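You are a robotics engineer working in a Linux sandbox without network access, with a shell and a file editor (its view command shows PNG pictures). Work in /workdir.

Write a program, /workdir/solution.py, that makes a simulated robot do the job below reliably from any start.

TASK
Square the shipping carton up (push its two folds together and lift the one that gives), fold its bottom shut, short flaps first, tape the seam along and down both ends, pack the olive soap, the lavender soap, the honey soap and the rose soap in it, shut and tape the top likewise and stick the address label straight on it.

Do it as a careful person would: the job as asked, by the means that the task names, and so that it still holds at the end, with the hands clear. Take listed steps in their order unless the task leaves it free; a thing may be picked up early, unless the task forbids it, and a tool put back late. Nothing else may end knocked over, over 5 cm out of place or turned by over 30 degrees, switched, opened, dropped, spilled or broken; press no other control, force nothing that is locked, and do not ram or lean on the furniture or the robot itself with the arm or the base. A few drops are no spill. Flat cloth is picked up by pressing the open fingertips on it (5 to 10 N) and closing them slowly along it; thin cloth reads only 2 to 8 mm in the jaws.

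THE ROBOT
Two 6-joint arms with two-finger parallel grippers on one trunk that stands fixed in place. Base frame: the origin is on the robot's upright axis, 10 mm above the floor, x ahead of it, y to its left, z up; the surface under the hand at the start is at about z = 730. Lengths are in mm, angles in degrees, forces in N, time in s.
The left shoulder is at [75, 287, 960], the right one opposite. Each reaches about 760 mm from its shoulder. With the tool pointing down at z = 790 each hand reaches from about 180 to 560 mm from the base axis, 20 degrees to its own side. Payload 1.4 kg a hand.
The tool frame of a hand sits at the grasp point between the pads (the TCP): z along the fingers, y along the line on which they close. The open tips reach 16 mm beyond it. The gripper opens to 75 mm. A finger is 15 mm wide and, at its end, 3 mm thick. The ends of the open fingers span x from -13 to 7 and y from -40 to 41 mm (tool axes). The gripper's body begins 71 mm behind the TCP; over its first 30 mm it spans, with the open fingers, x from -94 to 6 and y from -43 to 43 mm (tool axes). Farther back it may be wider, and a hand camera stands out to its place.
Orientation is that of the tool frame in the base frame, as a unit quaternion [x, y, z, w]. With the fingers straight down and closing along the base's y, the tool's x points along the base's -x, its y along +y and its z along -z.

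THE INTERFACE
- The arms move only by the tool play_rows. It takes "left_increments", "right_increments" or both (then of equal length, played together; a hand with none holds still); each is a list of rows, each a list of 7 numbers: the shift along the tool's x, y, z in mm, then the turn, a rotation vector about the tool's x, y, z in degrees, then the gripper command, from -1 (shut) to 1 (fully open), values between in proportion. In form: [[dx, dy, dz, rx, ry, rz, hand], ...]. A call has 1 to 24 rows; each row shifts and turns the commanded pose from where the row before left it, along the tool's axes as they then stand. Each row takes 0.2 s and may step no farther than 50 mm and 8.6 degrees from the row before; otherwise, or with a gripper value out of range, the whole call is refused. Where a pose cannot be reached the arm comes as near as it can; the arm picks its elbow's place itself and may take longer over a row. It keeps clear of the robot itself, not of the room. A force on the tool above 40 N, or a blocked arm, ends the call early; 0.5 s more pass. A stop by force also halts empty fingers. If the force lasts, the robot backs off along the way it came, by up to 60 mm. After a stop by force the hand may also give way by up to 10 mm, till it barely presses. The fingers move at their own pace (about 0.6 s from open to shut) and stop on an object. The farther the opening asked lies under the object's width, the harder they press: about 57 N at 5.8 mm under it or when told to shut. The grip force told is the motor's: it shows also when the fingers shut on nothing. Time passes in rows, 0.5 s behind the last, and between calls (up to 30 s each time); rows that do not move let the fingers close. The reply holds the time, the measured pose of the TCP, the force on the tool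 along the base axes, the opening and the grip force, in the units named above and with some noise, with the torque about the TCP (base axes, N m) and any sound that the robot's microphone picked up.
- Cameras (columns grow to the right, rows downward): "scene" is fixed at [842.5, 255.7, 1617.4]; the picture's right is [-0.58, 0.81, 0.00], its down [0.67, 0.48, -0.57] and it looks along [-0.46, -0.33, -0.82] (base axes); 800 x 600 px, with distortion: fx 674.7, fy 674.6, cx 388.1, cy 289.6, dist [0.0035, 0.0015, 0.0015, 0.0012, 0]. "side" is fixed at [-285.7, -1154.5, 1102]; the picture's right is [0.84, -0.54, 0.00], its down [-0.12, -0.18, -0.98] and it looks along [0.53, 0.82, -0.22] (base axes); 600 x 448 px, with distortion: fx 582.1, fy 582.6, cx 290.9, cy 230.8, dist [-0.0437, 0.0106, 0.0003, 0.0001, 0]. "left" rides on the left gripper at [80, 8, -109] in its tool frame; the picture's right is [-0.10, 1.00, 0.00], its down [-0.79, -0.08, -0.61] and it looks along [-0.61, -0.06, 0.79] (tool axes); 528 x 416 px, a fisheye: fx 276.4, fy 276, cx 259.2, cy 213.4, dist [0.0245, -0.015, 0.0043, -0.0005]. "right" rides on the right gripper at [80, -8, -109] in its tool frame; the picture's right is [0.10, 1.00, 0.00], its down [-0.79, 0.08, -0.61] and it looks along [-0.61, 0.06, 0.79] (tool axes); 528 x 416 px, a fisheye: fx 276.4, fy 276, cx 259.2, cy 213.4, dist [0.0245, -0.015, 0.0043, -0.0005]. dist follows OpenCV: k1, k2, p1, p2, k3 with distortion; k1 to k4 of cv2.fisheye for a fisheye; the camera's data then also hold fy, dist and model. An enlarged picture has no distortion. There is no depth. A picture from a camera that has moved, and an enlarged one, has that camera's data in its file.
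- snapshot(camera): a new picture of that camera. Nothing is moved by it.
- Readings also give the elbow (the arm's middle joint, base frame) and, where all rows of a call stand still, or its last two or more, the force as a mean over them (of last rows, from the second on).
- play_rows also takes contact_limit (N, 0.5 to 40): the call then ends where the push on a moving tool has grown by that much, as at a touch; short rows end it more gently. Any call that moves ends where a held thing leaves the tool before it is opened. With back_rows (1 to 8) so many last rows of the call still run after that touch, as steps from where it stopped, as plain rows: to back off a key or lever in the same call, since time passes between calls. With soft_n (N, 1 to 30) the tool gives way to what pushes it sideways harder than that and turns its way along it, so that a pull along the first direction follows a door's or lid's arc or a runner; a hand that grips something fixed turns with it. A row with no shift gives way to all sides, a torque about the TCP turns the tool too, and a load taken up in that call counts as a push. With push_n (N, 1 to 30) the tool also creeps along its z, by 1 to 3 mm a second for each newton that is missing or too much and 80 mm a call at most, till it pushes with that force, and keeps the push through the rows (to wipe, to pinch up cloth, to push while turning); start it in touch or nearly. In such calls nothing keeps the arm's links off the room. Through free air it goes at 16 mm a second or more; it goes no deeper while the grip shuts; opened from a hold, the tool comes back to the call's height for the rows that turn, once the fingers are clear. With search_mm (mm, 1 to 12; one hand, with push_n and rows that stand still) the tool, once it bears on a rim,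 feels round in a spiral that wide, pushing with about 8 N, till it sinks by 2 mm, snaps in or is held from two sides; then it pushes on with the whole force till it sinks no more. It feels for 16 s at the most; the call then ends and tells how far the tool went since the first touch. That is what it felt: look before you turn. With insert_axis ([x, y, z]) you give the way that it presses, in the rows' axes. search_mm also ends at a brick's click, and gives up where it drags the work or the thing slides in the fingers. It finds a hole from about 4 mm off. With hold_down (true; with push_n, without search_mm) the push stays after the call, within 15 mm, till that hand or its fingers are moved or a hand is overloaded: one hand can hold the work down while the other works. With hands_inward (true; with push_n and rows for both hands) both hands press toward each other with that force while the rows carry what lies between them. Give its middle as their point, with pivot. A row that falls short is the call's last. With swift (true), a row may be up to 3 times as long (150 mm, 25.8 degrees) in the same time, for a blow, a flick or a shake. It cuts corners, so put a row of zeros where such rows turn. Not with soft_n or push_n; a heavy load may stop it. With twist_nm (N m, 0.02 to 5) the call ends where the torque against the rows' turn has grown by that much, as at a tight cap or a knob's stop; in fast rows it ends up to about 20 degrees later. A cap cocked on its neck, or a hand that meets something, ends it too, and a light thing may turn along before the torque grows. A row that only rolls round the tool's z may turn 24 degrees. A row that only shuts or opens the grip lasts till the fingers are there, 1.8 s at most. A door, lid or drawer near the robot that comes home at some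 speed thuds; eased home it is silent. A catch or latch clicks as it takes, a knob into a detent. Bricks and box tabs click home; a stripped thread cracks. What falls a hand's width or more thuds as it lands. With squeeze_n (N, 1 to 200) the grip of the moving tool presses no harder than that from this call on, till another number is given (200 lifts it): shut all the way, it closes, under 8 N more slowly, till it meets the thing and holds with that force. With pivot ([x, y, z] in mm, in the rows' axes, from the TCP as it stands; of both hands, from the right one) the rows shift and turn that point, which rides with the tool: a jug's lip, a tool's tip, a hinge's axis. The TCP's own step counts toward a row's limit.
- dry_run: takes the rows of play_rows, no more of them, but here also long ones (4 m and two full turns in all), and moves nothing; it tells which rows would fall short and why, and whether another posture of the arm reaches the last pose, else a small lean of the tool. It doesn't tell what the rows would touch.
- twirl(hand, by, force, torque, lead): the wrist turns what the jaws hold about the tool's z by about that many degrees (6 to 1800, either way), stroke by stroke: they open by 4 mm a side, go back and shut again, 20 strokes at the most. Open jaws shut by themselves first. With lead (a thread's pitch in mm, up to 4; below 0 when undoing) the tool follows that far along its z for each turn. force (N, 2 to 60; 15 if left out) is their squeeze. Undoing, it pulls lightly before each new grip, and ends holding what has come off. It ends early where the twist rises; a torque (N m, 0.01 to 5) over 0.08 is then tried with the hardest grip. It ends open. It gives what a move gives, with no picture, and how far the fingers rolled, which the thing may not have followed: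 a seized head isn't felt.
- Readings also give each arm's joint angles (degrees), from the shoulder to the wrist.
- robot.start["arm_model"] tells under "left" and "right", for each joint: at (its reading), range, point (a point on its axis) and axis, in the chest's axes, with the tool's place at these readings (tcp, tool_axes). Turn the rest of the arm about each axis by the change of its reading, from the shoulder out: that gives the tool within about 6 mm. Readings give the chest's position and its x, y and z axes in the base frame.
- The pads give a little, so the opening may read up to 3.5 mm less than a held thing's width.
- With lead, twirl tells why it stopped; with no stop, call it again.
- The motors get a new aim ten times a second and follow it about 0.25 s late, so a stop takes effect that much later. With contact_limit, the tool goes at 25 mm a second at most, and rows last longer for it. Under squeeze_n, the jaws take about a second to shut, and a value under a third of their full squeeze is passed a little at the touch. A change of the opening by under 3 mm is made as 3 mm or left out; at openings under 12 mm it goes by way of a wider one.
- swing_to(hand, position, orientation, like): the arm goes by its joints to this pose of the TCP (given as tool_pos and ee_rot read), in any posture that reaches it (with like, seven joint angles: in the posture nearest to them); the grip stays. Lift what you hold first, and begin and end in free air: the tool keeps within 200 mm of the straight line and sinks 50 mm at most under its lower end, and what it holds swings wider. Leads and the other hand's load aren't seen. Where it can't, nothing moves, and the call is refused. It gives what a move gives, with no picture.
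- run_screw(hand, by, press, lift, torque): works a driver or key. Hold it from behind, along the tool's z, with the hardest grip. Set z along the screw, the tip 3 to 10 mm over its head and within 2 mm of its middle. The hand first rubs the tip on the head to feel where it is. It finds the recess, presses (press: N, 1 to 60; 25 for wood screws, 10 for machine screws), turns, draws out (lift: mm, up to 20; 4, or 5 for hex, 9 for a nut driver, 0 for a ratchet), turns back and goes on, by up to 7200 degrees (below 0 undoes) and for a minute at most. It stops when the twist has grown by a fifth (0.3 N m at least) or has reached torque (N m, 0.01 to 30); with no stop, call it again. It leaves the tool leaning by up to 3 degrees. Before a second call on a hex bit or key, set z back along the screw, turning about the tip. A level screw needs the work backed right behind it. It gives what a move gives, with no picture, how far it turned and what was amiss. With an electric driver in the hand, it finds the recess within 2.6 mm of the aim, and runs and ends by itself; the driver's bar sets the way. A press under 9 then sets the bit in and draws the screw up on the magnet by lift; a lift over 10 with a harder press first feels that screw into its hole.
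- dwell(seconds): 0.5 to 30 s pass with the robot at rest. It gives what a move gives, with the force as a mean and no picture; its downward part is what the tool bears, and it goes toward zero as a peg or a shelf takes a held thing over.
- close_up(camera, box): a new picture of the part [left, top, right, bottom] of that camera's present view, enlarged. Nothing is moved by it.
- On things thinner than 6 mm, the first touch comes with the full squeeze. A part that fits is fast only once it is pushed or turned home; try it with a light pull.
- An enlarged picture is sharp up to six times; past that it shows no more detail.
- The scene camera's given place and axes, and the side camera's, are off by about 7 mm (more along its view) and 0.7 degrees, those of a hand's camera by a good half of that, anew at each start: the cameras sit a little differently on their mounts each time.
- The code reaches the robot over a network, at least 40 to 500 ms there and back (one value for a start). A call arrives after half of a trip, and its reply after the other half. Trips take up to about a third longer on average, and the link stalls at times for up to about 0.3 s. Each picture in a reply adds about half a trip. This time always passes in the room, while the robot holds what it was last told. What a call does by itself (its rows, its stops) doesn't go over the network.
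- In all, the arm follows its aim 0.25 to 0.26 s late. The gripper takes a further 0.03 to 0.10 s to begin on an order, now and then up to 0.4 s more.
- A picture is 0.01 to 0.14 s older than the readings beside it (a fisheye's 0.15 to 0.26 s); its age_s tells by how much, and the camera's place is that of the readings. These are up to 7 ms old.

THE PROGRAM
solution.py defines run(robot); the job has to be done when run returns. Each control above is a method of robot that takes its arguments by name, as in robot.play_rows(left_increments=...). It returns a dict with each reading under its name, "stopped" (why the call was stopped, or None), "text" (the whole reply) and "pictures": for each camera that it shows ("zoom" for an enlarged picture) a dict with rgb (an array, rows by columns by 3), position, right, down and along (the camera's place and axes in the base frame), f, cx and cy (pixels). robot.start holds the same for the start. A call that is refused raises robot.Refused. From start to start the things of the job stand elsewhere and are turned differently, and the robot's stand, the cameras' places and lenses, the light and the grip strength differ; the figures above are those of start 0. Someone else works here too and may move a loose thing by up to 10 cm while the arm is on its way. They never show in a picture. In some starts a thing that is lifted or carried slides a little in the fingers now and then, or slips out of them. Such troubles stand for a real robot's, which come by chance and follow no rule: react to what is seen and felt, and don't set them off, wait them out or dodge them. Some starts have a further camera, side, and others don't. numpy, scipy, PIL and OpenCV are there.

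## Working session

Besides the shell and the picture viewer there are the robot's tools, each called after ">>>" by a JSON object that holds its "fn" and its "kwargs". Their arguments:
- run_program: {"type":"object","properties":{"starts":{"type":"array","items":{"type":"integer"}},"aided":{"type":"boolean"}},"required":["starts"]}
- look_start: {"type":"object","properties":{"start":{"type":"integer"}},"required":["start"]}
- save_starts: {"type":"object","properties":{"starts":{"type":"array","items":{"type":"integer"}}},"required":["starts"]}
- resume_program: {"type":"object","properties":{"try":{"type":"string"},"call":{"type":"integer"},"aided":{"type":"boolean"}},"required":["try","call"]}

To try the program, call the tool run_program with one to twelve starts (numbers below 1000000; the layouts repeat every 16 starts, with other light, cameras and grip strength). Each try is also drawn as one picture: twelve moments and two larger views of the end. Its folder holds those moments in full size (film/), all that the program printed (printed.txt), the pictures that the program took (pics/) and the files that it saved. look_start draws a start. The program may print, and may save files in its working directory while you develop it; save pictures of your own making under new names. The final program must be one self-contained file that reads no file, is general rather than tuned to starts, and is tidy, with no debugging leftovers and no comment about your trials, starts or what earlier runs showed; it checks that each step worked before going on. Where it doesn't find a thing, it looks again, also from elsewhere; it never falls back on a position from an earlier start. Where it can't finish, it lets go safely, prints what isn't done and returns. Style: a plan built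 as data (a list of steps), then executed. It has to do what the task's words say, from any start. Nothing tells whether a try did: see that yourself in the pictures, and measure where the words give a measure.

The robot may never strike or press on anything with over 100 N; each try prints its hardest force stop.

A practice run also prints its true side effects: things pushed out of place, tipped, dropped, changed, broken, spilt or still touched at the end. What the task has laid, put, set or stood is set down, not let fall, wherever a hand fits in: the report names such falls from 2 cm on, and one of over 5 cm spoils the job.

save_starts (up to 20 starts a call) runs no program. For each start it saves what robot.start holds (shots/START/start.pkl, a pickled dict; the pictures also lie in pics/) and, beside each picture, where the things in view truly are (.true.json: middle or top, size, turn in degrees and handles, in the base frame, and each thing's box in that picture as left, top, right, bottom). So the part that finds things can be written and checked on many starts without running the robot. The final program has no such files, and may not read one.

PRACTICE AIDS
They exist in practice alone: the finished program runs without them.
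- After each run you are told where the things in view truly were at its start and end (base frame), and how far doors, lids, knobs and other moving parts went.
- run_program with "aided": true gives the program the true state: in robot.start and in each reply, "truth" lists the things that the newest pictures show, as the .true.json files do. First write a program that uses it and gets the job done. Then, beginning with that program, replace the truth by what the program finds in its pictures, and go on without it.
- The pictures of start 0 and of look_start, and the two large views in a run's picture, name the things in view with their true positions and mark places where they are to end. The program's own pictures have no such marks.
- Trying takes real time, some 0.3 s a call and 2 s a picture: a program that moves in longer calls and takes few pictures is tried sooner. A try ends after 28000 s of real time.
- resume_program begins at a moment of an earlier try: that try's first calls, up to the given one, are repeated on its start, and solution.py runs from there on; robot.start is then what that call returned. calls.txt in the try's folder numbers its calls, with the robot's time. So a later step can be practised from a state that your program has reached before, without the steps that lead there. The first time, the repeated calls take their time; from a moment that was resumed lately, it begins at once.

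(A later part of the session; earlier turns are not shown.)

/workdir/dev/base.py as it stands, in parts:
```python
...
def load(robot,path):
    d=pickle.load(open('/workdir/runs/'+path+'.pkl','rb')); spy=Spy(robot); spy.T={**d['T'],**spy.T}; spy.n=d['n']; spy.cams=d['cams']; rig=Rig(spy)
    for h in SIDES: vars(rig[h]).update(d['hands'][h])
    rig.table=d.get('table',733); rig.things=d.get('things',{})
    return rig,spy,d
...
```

```bash
cd /workdir && cat src/h_turn.py src/i_soap.py dev/base.py dev/stand.py dev/u.py dev/mk.sh dev/last.sh dev/fake.py dev/exp.py
```

```text
# ---------------------------------------------------------------- turning the carton over

def clasp(job, stops):
    """Take the carton by its end walls between two fingertips, and lead the line between them through some poses."""
    rig, paths, forces = job.rig, {}, {}
    for side, out in zip(SIDES, (-X, X)):
        tips = pose(114 * out) @ fingertips(out, 8)
        way = np.array([stops[0] @ pose(30 * out), *stops, stops[-1] @ pose(30 * out)])
        paths[side] = Room(rig.table, rig.solids("carton")).choose(side, way @ tips[:, None], "the carton's end",
                                                                   dislike=25 * tips[:, :3, 2] @ out)
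        forces[side] = -way[:, :3, :3] @ out
        rig[side].opening = 0
        rig.travel(side, paths[side][0])

    def go(part, force, speed):
        rig.move({side: paths[side][part] for side in SIDES}, speed=speed, spin=30,
                 push={side: (force * forces[side][part], TIP) for side in SIDES})

    go(1, 0, 40)
    go(1, 9, 20)
    p = stops[0][:3, 3]
    if len(stops) > 8:
        go(slice(2, 7), 9, 70)
        DEV(job, '40', SIDES, p, 500)
        go(slice(7, -1), 9, 70)
    else:
        go(slice(2, -1), 9, 70)
    DEV(job, '90', SIDES, p, 500)
    go(-2, 0, 40)
    go(-1, 0, 80)


def shove_box(job, target):
    clasp(job, [blend(job.box, target, s) @ shift(0, -30, job.rim - 45) for s in (0, 0.5, 1)])
    job.note_box(target)


def roll_box(job, width, height, axle, back):
    """Draw the carton back, then roll it onto its far side."""
    edge, start = vec(0, width / 2, 0), job.box @ shift(0, -back, 0)
    clasp(job, [job.box @ pose(axle, rotv(X * 25))]
          + [start @ pose(apply(turn(X, -a, edge), axle), rotv(X * (25 - min(a, 50)))) for a in range(0, 91, 10)])
    job.box = start @ shift(0, (width + height) / 2, 0)


# ---------------------------------------------------------------- the soaps
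# A soap's frame lies in the middle of its underside, x along it.

SOAPS = ("olive", "lavender", "honey", "rose")
SOAP_HALF = vec(44, 26.5, 16.5)
SOAP_OUTLINE = np.array([(x, y, 16) for x in (-44, 0, 44) for y in (-26.5, 0, 26.5)])
SOAP_BALLS = np.array([(x, y, 16, 17) for x in (-30, 0, 30) for y in (-12, 12)])
BERTHS = [shift(0, 0, z) @ turn(Z, way) @ shift(55, 0, 0) for z in (8, 41) for way in (0, 180)]
CANTS = (0, -8, 8, -16, 16)


def soap_solids(soap):
    return [block(soap, SOAP_HALF * (-1, -1, 0), SOAP_HALF * (1, 1, 2))]


def soap_grasp(pitch, along=0, height=25):
    return pose((along, 0, height), rotv(Y * -pitch) @ axes(-Z, -Y))


PACK_GRASP = soap_grasp(19, -13, 28)


def canted(soaps, grasp):
    """Ways down to soaps with one grasp, the jaws level or a little canted, and how much each is disliked."""
    low = np.reshape(soaps, (-1, 1, 4, 4)) @ np.array([turn(X, cant, (0, 0, 20)) @ grasp for cant in CANTS])
    low = low.reshape(-1, 4, 4)
    return np.stack([shift(0, 0, 60) @ low, low], 1), np.resize(np.abs(CANTS) / 2.5, len(low))


def either_way(soaps):
    return np.reshape(soaps, (-1, 1, 4, 4)) @ np.array([np.eye(4), turn(Z, 180)])


def grasp_marks(room, side, soaps, grasp):
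    ways, dislike = canted(soaps, grasp)
    marks = room.ease(side, ways, 72)
    return ways, np.where(marks < 3, -99, marks - dislike)


def take_soap(job, side, name, way, grasp):
    rig, hand = job.rig, job.rig[side]
    hand.opening = 72
    rig.travel(side, way[0])
    rig.move({side: way[1]}, speed=70)
    rig.grip({side: 0}, squeeze=35)
    check(48 < hand.width < 57, f"the {name} soap is not in the fingers")
    del rig.things[name]
    hand.burden = (1.6 * Z, apply(inv(grasp), (0, 0, 16)))
    rig.move({side: way[0]}, speed=100)
    hand.load = np.c_[apply(inv(grasp), SOAP_BALLS[:, :3]), SOAP_BALLS[:, 3]]


def leave_soap(job, side, name, way):
    rig, hand = job.rig, job.rig[side]
    rig.travel(side, way[0])
    rig.move({side: shift(0, 0, 20) @ way[1]}, speed=110)
    rig.move({side: way[1]}, speed=40)
    DEV(job, 'leave', side, way[1][:3, 3], 400)
    hand.burden, hand.load = (np.zeros(3), TIP), NO_LOAD
    rig.grip({side: 62})
    rig.move({side: way[0]}, speed=120)


def free_spots(job, name):
    """Places on the table where a soap has room."""
    rig = job.rig
    middles = grid(np.arange(200, 660, 25), np.arange(-400, 560, 25), rig.table).reshape(-1, 3)
    spots = np.array([pose(p, R) for R in (rotv(Z * yaw) for yaw in range(-90, 90, 20)) for p in middles])
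    outlines = SOAP_OUTLINE @ np.swapaxes(spots[:, :3, :3], 1, 2) + spots[:, None, :3, 3]
    return spots[(distance(outlines, rig.solids(name)).min(1) > 32) & (job.inland(outlines).min(1) > 25)]


def shift_soap(job, name, spots, worth):
    """Put a soap down at the best of some places that a hand can bring it to."""
    rig, best = job.rig, (-50, None)
    order = np.argsort(-worth)[:250]
    room = Room(rig.table, rig.solids(name))
    for side, pitch in product(SIDES, (0, -15, -30, -45, 15)):
        grasp = soap_grasp(pitch)
        takes, first = grasp_marks(room, side, either_way(job.soaps[name]), grasp)
        if first.max() < -50:
            continue
        puts, second = grasp_marks(room, side, either_way(spots[order]), grasp)
        marks = first.max() + second + np.repeat(worth[order] - worth.max(), 2 * len(CANTS)) - abs(pitch) / 15
        if marks.max() > best[0]:
            k = marks.argmax()
            best = (marks[k], side, grasp, takes[first.argmax()], puts[k], spots[order[k // (2 * len(CANTS))]])
    check(best[1], f"no hand can move the {name} soap")
    _, side, grasp, take, put, spot = best
    log('  shift', name, side, round(best[0]), I(spot[:2, 3]), round(heading(spot[:3, 0])), I(put[1][:3, 2] * 100))
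    job.free(OTHER[side])
    take_soap(job, side, name, take, grasp)
    leave_soap(job, side, name, shift(0, 0, 2) @ put)
    job.note_soap(name, spot)


def pack(job, name):
    rig = job.rig
    job.see_soap(name)
    room = Room(rig.table, rig.solids(name))
    ways, marks = grasp_marks(room, "right", either_way(job.soaps[name]), PACK_GRASP)
    if marks.max() < 8:
        spots = free_spots(job, name)
        reach = [np.linalg.norm((spots[:, :3, 3] - ARM_BASE[side])[:, :2], axis=1) for side in SIDES]
        near = (reach[0] < 640) & (reach[1] < 570)
        worth = grasp_marks(room, "right", either_way(spots[near]), PACK_GRASP)[1].reshape(near.sum(), -1).max(1)
        shift_soap(job, name, spots[near], worth - reach[0][near] / 60)
        job.free("left")
        job.see_soap(name, "right")
        ways, marks = grasp_marks(room, "right", either_way(job.soaps[name]), PACK_GRASP)
    check(marks.max() > -50, f"the right hand cannot take the {name} soap")
    job.free("left")
    take_soap(job, "right", name, ways[marks.argmax()], PACK_GRASP)
    low = job.box @ BERTHS[len(job.packed)] @ shift(0, 0, 2) @ PACK_GRASP
    leave_soap(job, "right", name, [shift(0, 0, rig.table + 225 - low[2, 3]) @ low, low])
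    job.packed.append(name)
    job.see_box("right")

import pickle, time, os, sys, traceback
np.set_printoptions(precision=1, suppress=True, linewidth=200)
_LOG = open('log.txt', 'w') if not os.environ.get('OFFLINE') else sys.stdout
def log(*a):
    print(*a, file=_LOG); _LOG.flush()

class Spy:
    """dev wrapper: counts calls, keeps truth, saves debug pictures"""
    def __init__(s, robot):
        s.r=robot; s.start=robot.start; s.Refused=robot.Refused; s.n=0; s.T={}; s.k=0; s.cams={}; s.moved=-1; s.see(robot.start)
    def see(s,r):
        for t in r.get('truth',[]): s.T[t['name'].replace('shipping carton','').strip() or 'front wall']=dict(t,n=s.n)
    def __getattr__(s,name):
        def call(**kw):
            s.n+=1; r=getattr(s.r,name)(**kw); s.see(r)
            if name=='play_rows': s.moved=s.n
            if name in('play_rows','dwell'):
                extra=[l for l in r['text'].split('\n') if not l.startswith(('left_','right_','chest','time_s','left joints','right joints','stops so far','hardest'))]
                if extra: log(f'  [{s.n}]',' / '.join(extra).replace('the force on the tool changed by as much as was asked','touch').split('; the commanded pose')[0][:150])
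            return r
        return call
    def zoom(s, cam, p, size, tag=''):
        if cam not in s.cams: s.cams[cam] = s.start['pictures'][cam] if cam in s.start['pictures'] else s.snapshot(camera=cam)['pictures'][cam]
        c = s.cams[cam]; d = np.asarray(p) - c['position']; z = d @ c['along']
        u, v = c['cx'] + c['f'] * (d @ c['right'])/z, c['cy'] + c['f'] * (d @ c['down'])/z; r = c['f'] * size / z / 2
        H,W=c['rgb'].shape[:2]; r=min(r,W/2-2); u=np.clip(u,r,W-r); v=np.clip(v,.75*r,H-.75*r)
        s.save(s.close_up(camera=cam,box=[int(a) for a in (u - r, v - .75 * r, u + r, v + .75 * r)])['pictures']['zoom']['rgb'],cam+'_'+tag)
    def save(s,rgb,tag):
        cv2.imwrite(f'{s.k:03d}_{tag}.png',rgb[...,::-1]); s.k+=1
    def carton(s, tag=''):
        f=s.T.get('front wall',{}); g=lambda n:f"{s.T[n]['now']:.0f}" if n in s.T and s.T[n]['n']>=s.n-1 else '?'
        log('  T',tag, *([I(f['centre']), f['yaw'], f['tilt']] if f.get('n',-9)>=s.n-1 else []),'W',g('left wall'),g('back wall'),*[e[0]+' '+','.join(g(f'{k} {e} flap') for k in ('left','right','front','back')) for e in ('bottom','top')])
def I(v): return ','.join(str(int(round(a))) for a in v)
def show(rig,tag,hs=SIDES):
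    log(f'[{rig.robot.n}]',tag,*[f"|{h[0]} {I(rig[h].pose[:3,3])} e{I(rig[h].read[:3,3]-rig[h].aim[:3,3])} {apart(rig[h].read,rig[h].aim)[1]:.0f}d F{I(rig[h].force)} M{I(rig[h].moment*100)} w{rig[h].width}" for h in ([hs] if isinstance(hs,str) else hs)])
def keep(rig,name,**more):
    rig.rest()
    pickle.dump(dict(hands={h:vars(rig[h]) for h in SIDES},table=rig.table,things=rig.things,T=rig.robot.T,cams=rig.robot.cams,n=rig.robot.n,**more),open(name+'.pkl','wb')); log('KEPT',name,'at call',rig.robot.n)
def load(robot,path):
    d=pickle.load(open('/workdir/runs/'+path+'.pkl','rb')); spy=Spy(robot); spy.T={**d['T'],**spy.T}; spy.n=d['n']; spy.cams=d['cams']; rig=Rig(spy)
    for h in SIDES: vars(rig[h]).update(d['hands'][h])
    rig.table=d.get('table',733); rig.things=d.get('things',{})
    return rig,spy,d
tip=touching
def true_things(rig):
    for n,t in rig.robot.T.items():
        if 'soap' in n or 'feeder' in n:
            s=vec(*t['size'])/2; rig.things[n]=[block(pose(t['centre'],rotv(Z*t['yaw'])),-s,s)]
def box_frame(spy,zt=733):
    f=spy.T['front wall']; new=lambda n:spy.T[n]['n']>=spy.n-1
    a,b=('front wall','back wall') if new('back wall') and new('front wall') else ('left wall','right wall')
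    if not (new(a) and new(b)): log('  STALE')
    c=(vec(*spy.T[a]['centre'])+spy.T[b]['centre'])/2
    return pose((c[0],c[1],zt),rotv(Z*f['yaw']))

# dev stand-ins for perception, by the truth
def fresh(spy):
    if globals().get('OFFLINE'): return {}
    spy.close_up(camera='scene',box=[0,0,spy.start['pictures']['scene']['rgb'].shape[1]-1,spy.start['pictures']['scene']['rgb'].shape[0]-1]) if False else spy.snapshot(camera='scene')
    return {n:t for n,t in spy.T.items() if t['n']>spy.moved}
def true_box(job):
    T=fresh(job.rig.robot); zt=job.rig.table
    if 'front wall' not in T: return None
    up='bottom' if job.rim>130 else 'top'; f=T['front wall']; B=job.box
    yaw=heading(B[:3,0]); yaw+=wrap(f['yaw']-yaw,180); R=rotv(Z*yaw)
    c=None
    for a,b in (('left wall','right wall'),('front wall','back wall')):
        if a in T and b in T: c=(vec(*T[a]['centre'])+T[b]['centre'])/2
    for a,b in (('left','right'),('front','back')):
        a,b=f'{a} {up} flap',f'{b} {up} flap'
        if a in T and b in T: c=(vec(*T[a]['pivot'])+T[b]['pivot'])/2
    if c is None: return None
    B=pose((c[0],c[1],zt),R); A=list(job.flaps)
    for n,t in T.items():
        if up+' flap' in n: A[int(round(heading(apply(inv(B),t['pivot']))/90))%4]=t['now']
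    return B,A
def record(job,kind,views,**more):
    if globals().get('OFFLINE'): return
    spy=job.rig.robot; V=[]
    for v in views: d=dict(vars(v)); d['rgb']=cv2.imencode('.png',v.rgb)[1]; V.append(d)
    state={k:v for k,v in vars(job).items() if k not in('rig','views')}
    pickle.dump(dict(kind=kind,views=V,T={n:t for n,t in spy.T.items() if t['n']>spy.moved},allT=spy.T,state=state,table=job.rig.table,things=job.rig.things,hands={h:vars(job.rig[h]) for h in SIDES},**more),open(f'rec_{spy.n:04d}_{kind}.pkl','wb'))
def fit_box(job,views):
    r=true_box(job); record(job,'box',views,true=r)
    if r is None:
        if not globals().get('OFFLINE'): log('  NO TRUTH for box')
        return job.box,job.flaps
    log(f'  [{job.rig.robot.n}] box',I(r[0][:2,3]),round(heading(r[0][:3,0])),'moved',I((inv(job.box)@r[0])[:2,3]),'flaps',I(r[1])); return r
def fit_gun(job,views):
    t=job.rig.robot.T['red tape gun']; G=pose((*t['handles'][0][:2],job.rig.table),rotv(Z*t['yaw'])); record(job,'gun',views,true=G); return G
PICS=True
def DEV(job,tag,hs=(),p=None,size=450,cam='scene'):
    rig=job.rig; show(rig,tag,hs)
    if PICS: rig.robot.zoom(cam,apply(job.box,(0,0,job.rim or 50)) if p is None else p,size,tag.split()[0]); rig.robot.carton()
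def keep_job(job,name):
    keep(job.rig,name,state={k:v for k,v in vars(job).items() if k not in('rig','views')})
def load_job(robot,path):
    rig,spy,d=load(robot,path); job=Job(spy); job.rig=rig; vars(job).update(d.get('state',{})); return job,rig,spy,d
def fit_soap(job,name,views):
    t=job.rig.robot.T[name+' soap']; S=pose((*t['centre'][:2],job.rig.table),rotv(Z*t['yaw']))
    if globals().get('OFFLINE') and name in job.soaps: return job.soaps[name]
    if views: record(job,'soap',views,true=S,name=name); log('  soap',name,'moved',I(S[:2,3]-job.soaps[name][:2,3]),round(wrap(t['yaw']-heading(job.soaps[name][:3,0]),180)),'tilt',t['tilt'])
    return S
import sys,os; sys.path.insert(0,'/workdir/dev')
from lib import *
import pickle,glob
np.set_printoptions(precision=1,suppress=True,linewidth=200)
def views(path):
    out=[]
    for d in pickle.load(open(path,'rb')):
        v=View.__new__(View); vars(v).update(d); out.append(v)
    return out
def plan_view(v,F,xr,yr,z,res=0.5,grid=20):
    xs=np.arange(xr[0],xr[1],res); ys=np.arange(yr[1],yr[0],-res)
    G=np.stack([*np.meshgrid(xs,ys),np.full((len(ys),len(xs)),float(z))],-1)
    im=v.sample(apply(F,G))[...,::-1].copy(); o=im.copy()
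    if grid:
        for x in range(int(np.ceil(xr[0]/grid))*grid,xr[1],grid):
            u=int(round((x-xr[0])/res)); cv2.line(o,(u,0),(u,9999),(0,255,0) if x else (0,255,255)); cv2.putText(im,str(x),(u+1,10),0,.33,(255,255,255))
        for y in range(int(np.ceil(yr[0]/grid))*grid,yr[1],grid):
            u=int(round((yr[1]-y)/res)); cv2.line(o,(0,u),(9999,u),(0,255,0) if y else (0,255,255)); cv2.putText(im,str(y),(1,u-1),0,.33,(255,255,255))
    return cv2.addWeighted(im,.75,o,.25,0)
def why(side,P,solids,opening=0,other=None,load=NO_LOAD):
    q,m=inverse(side,np.array(P)); print('q',q,'margin',m)
    print('solids',[Room(0,[s]).clearance(side,q,opening,load).round() for s in solids], 'other',Room(0,[],other).clearance(side,q,opening,load).round())
def rec(path):
    d=pickle.load(open(path,'rb')); V=[]
    for e in d['views']:
        v=View.__new__(View); vars(v).update(e); v.rgb=cv2.imdecode(e['rgb'],1); V.append(v)
    d['views']=V; return d
def wire(im,v,P,col=(0,255,0),k=1,closed=True):
    P=np.asarray(P,float); Q=np.concatenate([np.linspace(a,b,8) for a,b in zip(P,np.roll(P,-1,0) if closed else P[1:])])
    cv2.polylines(im,[(((v.project(Q)+.5)*k-.5)*16).astype(np.int32)],False,col,1,cv2.LINE_AA,4)
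def big(v,k=2): return cv2.resize(v.rgb[...,::-1],None,fx=k,fy=k,interpolation=cv2.INTER_CUBIC)
def mont(ims,cols,w=None,path='/workdir/dev/m.png'):
    if w: ims=[cv2.resize(i,(w,int(i.shape[0]*w/i.shape[1])),interpolation=cv2.INTER_AREA) for i in ims]
    H=max(i.shape[0] for i in ims); W=max(i.shape[1] for i in ims); o=np.zeros((H*-(-len(ims)//cols),W*cols,3),np.uint8)
    for k,i in enumerate(ims): o[k//cols*H:k//cols*H+i.shape[0],k%cols*W:k%cols*W+i.shape[1]]=i if i.ndim==3 else i[...,None]
    cv2.imwrite(path,o)
def tpose(t): return pose(t['centre'],rotv(Z*t['yaw']))
def top(t): s=vec(*t['size'])/2; return apply(tpose(t),[s*(a,b,1) for a,b in ((-1,-1),(1,-1),(1,1),(-1,1))])
#!/bin/bash
cd /workdir; cat $(LC_ALL=C ls src/*.py) dev/base.py dev/stand.py "$@" > solution.py; python3 -m py_compile solution.py; cat $(LC_ALL=C ls src/*.py) > dev/lib.py
#!/bin/bash
# usage: last.sh [cols width] : prints log of last run and makes montage dev/m.png of saved pictures
cd /workdir; D=$(ls -d runs/* | sort -t/ -k2 -n | tail -1); echo $D; cut -c1-260 $D/log.txt
if [ -n "$1" ]; then python3 dev/mont.py dev/m.png $1 $2 $(ls $D/[0-9]*${3}*.png); fi
"""offline dry run of solution.py: perfect tracking, no pictures.  usage: fake.py run/pkl"""
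import os,sys,pickle; os.environ['OFFLINE']='1'; os.chdir('/tmp'); sys.path.insert(0,'/workdir')
import solution as S, numpy as np
class Fake:
    class Refused(Exception): pass
    def __init__(s,d):
        s.T={h:d['hands'][h]['aim'].copy() for h in S.SIDES}; s.w={h:d['hands'][h]['width'] for h in S.SIDES}; s.t=0; s.start=s.r()
    def r(s):
        o=dict(stopped=None,text='time_s',pictures={},time_s=s.t)
        for h in S.SIDES:
            o.update({h+'_joint angles':S.joints_told(h,S.inverse(h,s.T[h])[0]),h+'_tool_pos':s.T[h][:3,3].copy(),h+'_wrist_force':[0,0,0],h+'_moment':[0,0,0],h+'_gripper_width':s.w[h]})
        return o
    def play_rows(s,**k):
        for h in S.SIDES:
            for r in k.get(h+'_increments',[]):
                s.T[h]=s.T[h]@S.pose(r[:3],S.rotv(r[3:6])); s.w[h]=round((r[6]+1)*37.5,1); n=len(k[h+'_increments'])
        s.t+=.2*n+.5; return s.r()
    def dwell(s,seconds): s.t+=seconds; return s.r()
S.Spy.zoom=lambda *a,**k:None; S.Spy.carton=lambda *a,**k:None; S.OFFLINE=True; S.check=lambda *a:None; S.Rig.look=lambda *a,**k:None
f=Fake(pickle.load(open('/workdir/runs/'+sys.argv[1]+'.pkl','rb'))); S.run(f); print('robot s',round(f.t))
def run(robot):
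    spy=Spy(robot); job=Job(spy); rig=job.rig
    views,res=survey(rig); rig.table=res[0]; log(res,spy.T['olive soap']['foot_top_z'])
    for n,t in spy.T.items():
        if 'leaflet' in n or 'feeder' in n or 'gun' in n or 'soap' in n:
            s=vec(*t['size'])/2; rig.things[n]=[block(pose(t['centre'],rotv(Z*t['yaw'])),-s,s)]
    rig.things['walls']=[block(np.eye(4),(0,520,0),(900,900,2000)),block(np.eye(4),(0,-700,0),(900,-900,2000))]
    spy.moved=-1; record(job,'survey',views); keep_job(job,'cal'); more=[]
    C=spy.T['front wall']['centre']
    for n,steep,far in (('olive soap',66,300),('front wall',42,350),('rose soap',54,220),('honey soap',78,260),('address label',42,250),('front wall',66,420),('lavender soap',30,300)):
        for side in SIDES:
            try: job.watch(side,np.array([spy.T[n]['centre']]),steep,far); more.append(rig.look(side)); job.free(side)
            except Trouble as e: log(n,e)
    spy.moved=-1; record(job,'more',more)
```

```bash
cd /workdir && cat dev/ba5.py dev/ba6.py dev/t2.py
```

```text
# linearised BA per start: information on per-view (6 camera-frame errors + focal scale) and table height
import sys,warnings,types; sys.path.insert(0,'/workdir/dev'); warnings.simplefilter('ignore')
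from u import *
out=[]
for f in sorted(glob.glob('/workdir/runs/'+sys.argv[1]+'_*/rec*survey.pkl')):
    d=rec(f); m=rec(glob.glob(os.path.dirname(f)+'/rec*more.pkl')[0]); rig={h:types.SimpleNamespace(**d['hands'][h]) for h in SIDES}
    V=d['views']+m['views']; z=d['table']; n=len(V); P0=np.array([v.place for v in V])
    F=[features(v,rig[v.side].mount) for v in V]; pairs=[(i,j,*match(F[i],F[j])) for i in range(n) for j in range(i)]
    sets=[(stack_matches([(i,j,a[::1+len(a)//60],b[::1+len(a)//60]) for i,j,a,b in pairs if len(a)>6]),False)]
    def zoom(r,s):
        t=np.arccos(r[:,2:])*(1+s[:,None]/100); return np.c_[r[:,:2]/np.linalg.norm(r[:,:2],axis=1)[:,None]*np.sin(t),np.cos(t)]
    pl=lambda e:np.array([P@pose(a[:3],rotv(a[3:6])) for P,a in zip(P0,e)])
    x=np.zeros(7*n+1); pr=1/np.r_[np.tile([3,3,3,.4,.4,.4,.01],n),30]**2
    for it,scale in enumerate((4,2,1,1,.7,.7,.7)):
        e=x[:-1].reshape(n,7); now=pl(e)
        for v,P in zip(V,now): v.place=P
        if it==3: sets.append((stack_matches(table_matches(rig,V,z+x[-1])),True))
        N=np.zeros((7*n+1,)*2); g=np.zeros(7*n+1)
        for M,t in sets:
            h=z+x[-1] if t else None; miss=ray_misses(now,now,M,h); nd=[pl(e+.01*k) for k in np.eye(7)[:6]]; s=np.full(len(miss),.01)
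            mv=[ray_misses(P,now,M,h) for P in nd]+[ray_misses(now,now,(M[0],M[1],zoom(M[2],s),M[3]),h)]+[ray_misses(now,P,M,h) for P in nd]+[ray_misses(now,now,(*M[:3],zoom(M[3],s)),h),ray_misses(now,now,M,h+.01) if t else miss]
            S=(np.stack(mv,-1)-miss[...,None])/.01; W=S/(1+(miss**2).sum(1)/scale**2)[:,None,None]**(1+(it>4)); p=M[0]*n+M[1]
            for k in np.unique(p):
                o=np.r_[7*(k//n)+np.arange(7),7*(k%n)+np.arange(7),7*n]; w=W[p==k].reshape(-1,15).T; N[np.ix_(o,o)]+=w@S[p==k].reshape(-1,15); g[o]+=w@miss[p==k].ravel()
        x0=x; x=x-np.linalg.solve(N+np.diag(pr),g+pr*x)
    out.append(dict(N=N,g=g,now=now,z=z+x0[-1],zt=d['allT']['olive soap']['foot_top_z'][0],side=[v.side for v in V],q=[inverse(v.side,v.read)[0] for v in V],mount={h:rig[h].mount for h in SIDES},name=f.split('/')[3]))
    print(f.split('/')[3],[len(M[0]) for M,t in sets],np.median(np.abs(ray_misses(now,now,sets[0][0],None))).round(2),x[:-1].reshape(n,7).std(0).round(2).tolist())
pickle.dump(out,open('/workdir/dev/ba5.pkl','wb'))
import sys; sys.path.insert(0,'/workdir/dev')
from u import *
import lib
from scipy.optimize import minimize
D=pickle.load(open('/workdir/dev/ba5.pkl','rb')); lib.JOINT_GIVE=np.ones(6)
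def err(A,B): T=inv(A)@B; return np.r_[T[:3,3],logr(T[:3,:3]),0]
for d in D:
    n=len(d['q']); cols={}; base=np.zeros(7*n+1)
    def add(g,key,k,v): cols.setdefault((g,key),np.zeros(7*n+1))[7*k:7*k+7]+=v
    last={}
    for k,(h,q,P) in enumerate(zip(d['side'],d['q'],d['now'])):
        M=d['mount'][h]; C=forward(h,q)@M; base[7*k:7*k+7]=err(P,C); tq=sag(h,q); Fr=chain(h,q)
        for j in range(6):
            J=(err(P,forward(h,q+np.eye(6)[j]*.1)@M)-err(P,C))*10
            add(f'zero',(h,j),k,J); add(f'play{j}',k,k,J); add(f'give{j}',h,k,J*tq[j]); add(f'lash{j}',h,k,J*np.tanh(tq[j]/.03))
            add('ecc',(h,j,0),k,J*sn(q[j])); add('ecc',(h,j,1),k,J*cs(q[j]))
            for a in range(3):
                ax=Fr[j][:3,a]; add('link',(h,j,a),k,np.r_[P[:3,:3].T@ax,0,0,0,0])
                add('twist',(h,j,a),k,np.r_[P[:3,:3].T@np.cross(ax,P[:3,3]-Fr[j][:3,3])*np.pi/180,P[:3,:3].T@ax,0])
        for a in range(3):
            add('base',(h,a),k,np.r_[P[a,:3],0,0,0,0]); ax=np.eye(3)[a]; add('basetilt',(h,a),k,np.r_[P[:3,:3].T@np.cross(ax,P[:3,3]-ARM_BASE[h])*np.pi/180,P[a,:3],0])
        for a in range(7): add(['mxy','mxy','mz','mr','mr','mr','focal'][a],(h,a),k,np.eye(7)[a])
    cols[('z',0)]=np.eye(7*n+1)[-1]; d['keys']=list(cols); S=np.array(list(cols.values())).T
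    d['H']=S.T@d['N']@S*6; d['b']=S.T@(d['g']+d['N']@base)*6; d['S']=S; d['base']=base
G=sorted({k[0] for k in D[0]['keys']}); s0={g:.1 for g in G}; s0.update(zero=1.5,mxy=2.5,mz=6,mr=.4,z=30,link=.5,base=1)
def ev(ls,show=False):
    tot=0; grad=np.zeros(len(G)); X=[]
    for d in D:
        gi=np.array([G.index(k[0]) for k in d['keys']]); s=np.exp(ls)[gi]; A=np.eye(len(s))+d['H']*s*s[:,None]; Ai=np.linalg.inv(A); y=-Ai@(s*d['b'])
        tot+=.5*np.linalg.slogdet(A)[1]+.5*y@(s*d['b']); np.add.at(grad,gi,1-np.diag(Ai)-y*y); X.append(dict(zip(d['keys'],y*s)))
    return X if show else (tot,grad)
r=minimize(ev,np.log([s0[g] for g in G]),jac=True,method='L-BFGS-B',options=dict(maxiter=60)); print({g:round(float(v),2) for g,v in zip(G,np.exp(r.x))})
np.set_printoptions(precision=2)
for d,x in zip(D,ev(r.x,True)):
    print(d['name'],round(d['z']+x['z',0]-d['zt'],1))
    for h in SIDES: print('  ',vec(*[x['zero',(h,j)] for j in range(6)]),vec(*[x[f'give{j}',h] for j in range(1,6)]),vec(*[x[f'lash{j}',h] for j in range(1,6)]),round(x['focal',(h,6)],2))
import sys,warnings; sys.path.insert(0,'/workdir/dev'); warnings.simplefilter('ignore')
from u import *
ims=[]
for f in sorted(glob.glob('/workdir/runs/046_*/rec*survey.pkl')):
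    d=rec(f); m=rec(glob.glob(os.path.dirname(f)+'/rec*more.pkl')[0]); T=d['allT']; dz=d['table']-T['olive soap']['foot_top_z'][0]
    P={n:apply(tpose(T[n+' soap']),[(29,0,16),(-29,0,16)]) for n in SOAPS}; C=tpose(T['front wall'])
    P['card']=apply(C,[(-40,20,8),(150,-80,8)]); P['table']=apply(C,[(100,150,0),(285,0,0)]); g=T['red tape gun']; G=pose(g['handles'][0],rotv(Z*g['yaw'])); P['red']=apply(G,[(0,0,14),(114,45,27)]); P['roll']=apply(G,[(114,68,24)]); P['leaf']=apply(tpose(T['carton leaflet']),[(0,-85,-115)]) if 'carton leaflet' in T else P['table']
    for h in SIDES:
        im=np.full((260,266,3),40,np.uint8); cv2.line(im,(50,0),(50,300),(90,90,90)); cv2.line(im,(0,70),(300,70),(90,90,90)); lum={'card':[],'table':[]}
        for v in d['views']+m['views']:
            if v.side!=h: continue
            k=own_hand_mask(v,d['hands'][h]['mount']); b=cv2.blur(v.rgb,(3,3))
            for n,p in P.items():
                p=(p+dz*Z)[None]
                for c,o,q in zip(v.sample(p,b)[0],v.sample(p,k)[0],p[0]):
                    if o==255 and np.linalg.norm(q-v.place[:3,3])<600:
                        l=np.log(c+4.); cv2.circle(im,(int(50+150*(l[0]-l[1])),int(70-150*(l[2]-l[1]))),2,[int(a) for a in c[::-1]*(2 if n=='table' else 1.)],-1)
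                        if n in lum: lum[n].append(c[1])
        cv2.putText(im,f.split('/')[3][9:]+h[0]+' '+' '.join(str(np.percentile(x,(10,90)).astype(int)) for x in lum.values()),(5,250),0,.4,(255,255,255)); ims.append(im)
mont(ims,6); a=cv2.imread('/workdir/dev/m.png')
F=sorted(glob.glob('/workdir/runs/04[345]_*/rec*box.pkl')); mont([v.rgb[...,::-1] for f in F for v in rec(f)['views']][:12],6,266); cv2.imwrite('/workdir/dev/m.png',np.vstack([a,cv2.imread('/workdir/dev/m.png')]))
```

View /workdir/start0/pics/000_scene.png

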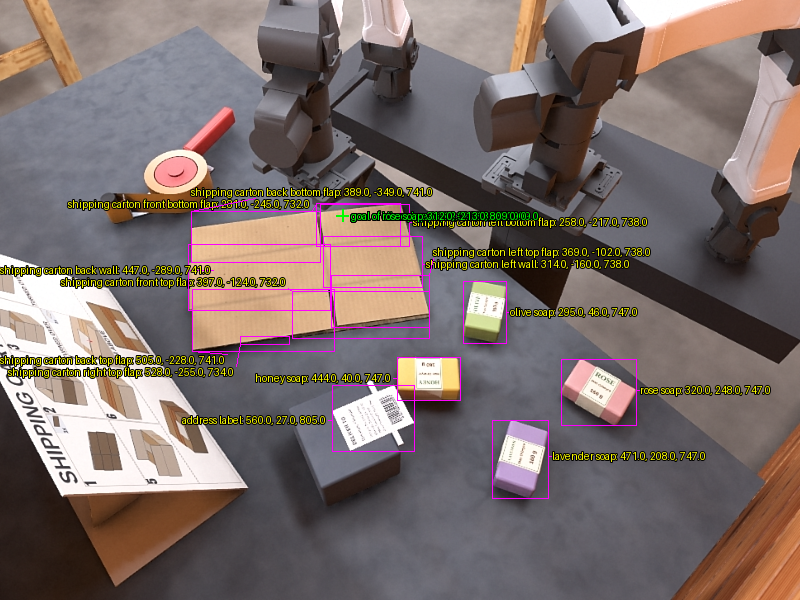

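```bash
cd /workdir && cat dev/design.py | cut -c1-260 | head -24; python3 - <<'E'
import pickle,json,glob,numpy as np
for k in range(16):
    s=pickle.load(open(f'shots/{k}/start.pkl','rb')); T={}
    for f in glob.glob(f'shots/{k}/pics/*.true.json'):
        d=json.load(open(f))
        for v in d.values():
            if isinstance(v,list):
                for t in v:
                    if isinstance(t,dict): T[t['name']]=t
    g=[n for n in T if 'gun' in n]; l=[n for n in T if 'leaf' in n]
    print(k,np.round(s['left_tool_pos']),np.round(s['right_tool_pos']),g,[(T[n]['centre'][:2],T[n]['yaw']) for n in l],list(s['pictures']))
E
```

```text
import sys; sys.path.insert(0,'/workdir/dev')
from u import *
rng=np.random.default_rng(1)
D=pickle.load(open('/workdir/dev/ba5.pkl','rb'))[0]['mount']
S0=[pickle.load(open(f'/workdir/shots/{i}/start.pkl','rb')) for i in range(16)]
for h in (): q=np.array([joints_read(h,s) for s in S0]); p=np.array([s[h+'_tool_pos'] for s in S0]); print(h,q.min(0),q.max(0),p.min(0),p.max(0))
I4=np.eye(4); wall=block(pose((60,385,0),rotv(Z*-15)),(-900,0,0),(1500,500,2500))
sol=[BEAM,wall,block(I4,(560,-900,0),(900,900,1030)),block(I4,(470,-900,0),(900,-400,1030)),block(I4,(100,-900,0),(900,900,850)),block(I4,(-150,-170,0),(130,170,1700))]
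def J(h,q,M):
    Fr=chain(h,q); P=Fr[6]@M; c=[]
    rot=lambda ax,o:np.r_[np.cross(ax,P[:3,3]-o)*np.pi/180,ax]
    c+=[rot(Fr[j][:3,:3]@JOINT_AXES[j],Fr[j][:3,3]) for j in range(6)]
    c+=[np.r_[P[:3,a],0,0,0] for a in range(3)]+[np.r_[0,0,0,P[:3,a]] for a in range(3)]
    c+=[np.r_[a,0,0,0] for a in (X,Y,Z)]+[rot(a,ARM_BASE[h]) for a in (X,Y)]
    return np.array(c).T,P
sp=vec(.9,.6,.5,1.8,1.4,2.2,2.5,2.5,6.5,.3,.3,.3,30,30,30,.3,.5); play=vec(.14,.05,.05,.07,.08,.11); res={}
for h in SIDES:
    lo,hi=((-58,-12),(-35,35))[h=='right']
    q=np.round(rng.uniform((lo,-35,55,-40,-70,-110),(hi,50,160,80,70,110),(30000 if h=='right' else 200000,6))/5)*5; P=forward(h,q)@D[h]; a=P[:,:3,:3]@unit((0,-.3,1)); t=P[:,:3,3]+a*((740-P[:,2,3])/a[:,2])[:,None]
    ok=(a[:,2]<-.55)&(t[:,0]>300)&(t[:,0]<650)&(t[:,1]>(-250 if h=='left' else -560))&(t[:,1]<(260 if h=='left' else 50))&(inverse(h,forward(h,q))[1]>7)&(np.abs(inverse(h,forward(h,q))[0]-q).max(1)<1)
    q=q[ok]; t=t[ok]; mid=block(I4,(0,-900,0),(900,-70,2000)) if h=='left' else block(I4,(0,-70,0),(900,900,2000)); ok=Room(700,sol+[mid]).clearance(h,q,75)>25; q=q[ok][:1500]; t=t[ok][:1500]
    W=np.zeros((17,17)); work=rng.uniform((lo,0,70,-20,-50,-110),(hi,50,130,80,50,110),(200,6)); ref=J(h,work.mean(0),I4)[0][:3]; ref[:,6:12]=0
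    for w in work:
        j,P=J(h,w,D[h]); e=j[:3]+np.cross(j[3:].T*np.pi/180,350*P[:3,2]).T-ref; k=J(h,w,I4)[0][:3]; k[:,6:12]=0; k-=ref; W+=(e.T@e+k.T@k)/200
0 [ 257.   91. 1008.] [ 348. -186.  946.] [] [] ['scene', 'right', 'left', 'side']
1 [269.  46. 953.] [ 334. -210.  953.] [] [] ['scene', 'right', 'left', 'side']
2 [382. 204. 956.] [325. -83. 956.] [] [] ['scene', 'right', 'left', 'side']
3 [270.  52. 968.] [ 322. -228. 1020.] [] [] ['scene', 'right', 'left', 'side']
4 [329. 218. 981.] [266. -67. 984.] [] [] ['scene', 'right', 'left', 'side']
5 [270.  35. 966.] [ 344. -280.  965.] [] [] ['scene', 'right', 'left', 'side']
6 [270. 448. 948.] [ 310. -127.  952.] [] [] ['scene', 'right', 'left', 'side']
7 [378. 282. 949.] [271. -33. 950.] [] [] ['scene', 'right', 'left', 'side']
8 [272.  35. 959.] [ 343. -270.  959.] [] [] ['scene', 'right', 'left', 'side']
9 [ 275.  284. 1008.] [272. -15. 964.] [] [] ['scene', 'right', 'left', 'side']
10 [268.  55. 997.] [ 334. -210.  953.] [] [] ['scene', 'right', 'left', 'side']
11 [ 261.   84. 1016.] [ 328. -218.  947.] [] [] ['scene', 'right', 'left', 'side']
12 [248. 476. 990.] [ 304. -136.  986.] [] [] ['scene', 'right', 'left', 'side']
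13 [316. 108. 965.] [ 298. -149. 1030.] [] [] ['scene', 'right', 'left', 'side']
14 [304. 136. 965.] [ 297. -152. 1012.] [] [] ['scene', 'right', 'left', 'side']
15 [270.  49. 974.] [ 322. -270.  950.] [] [] ['scene', 'right', 'left', 'side']
```

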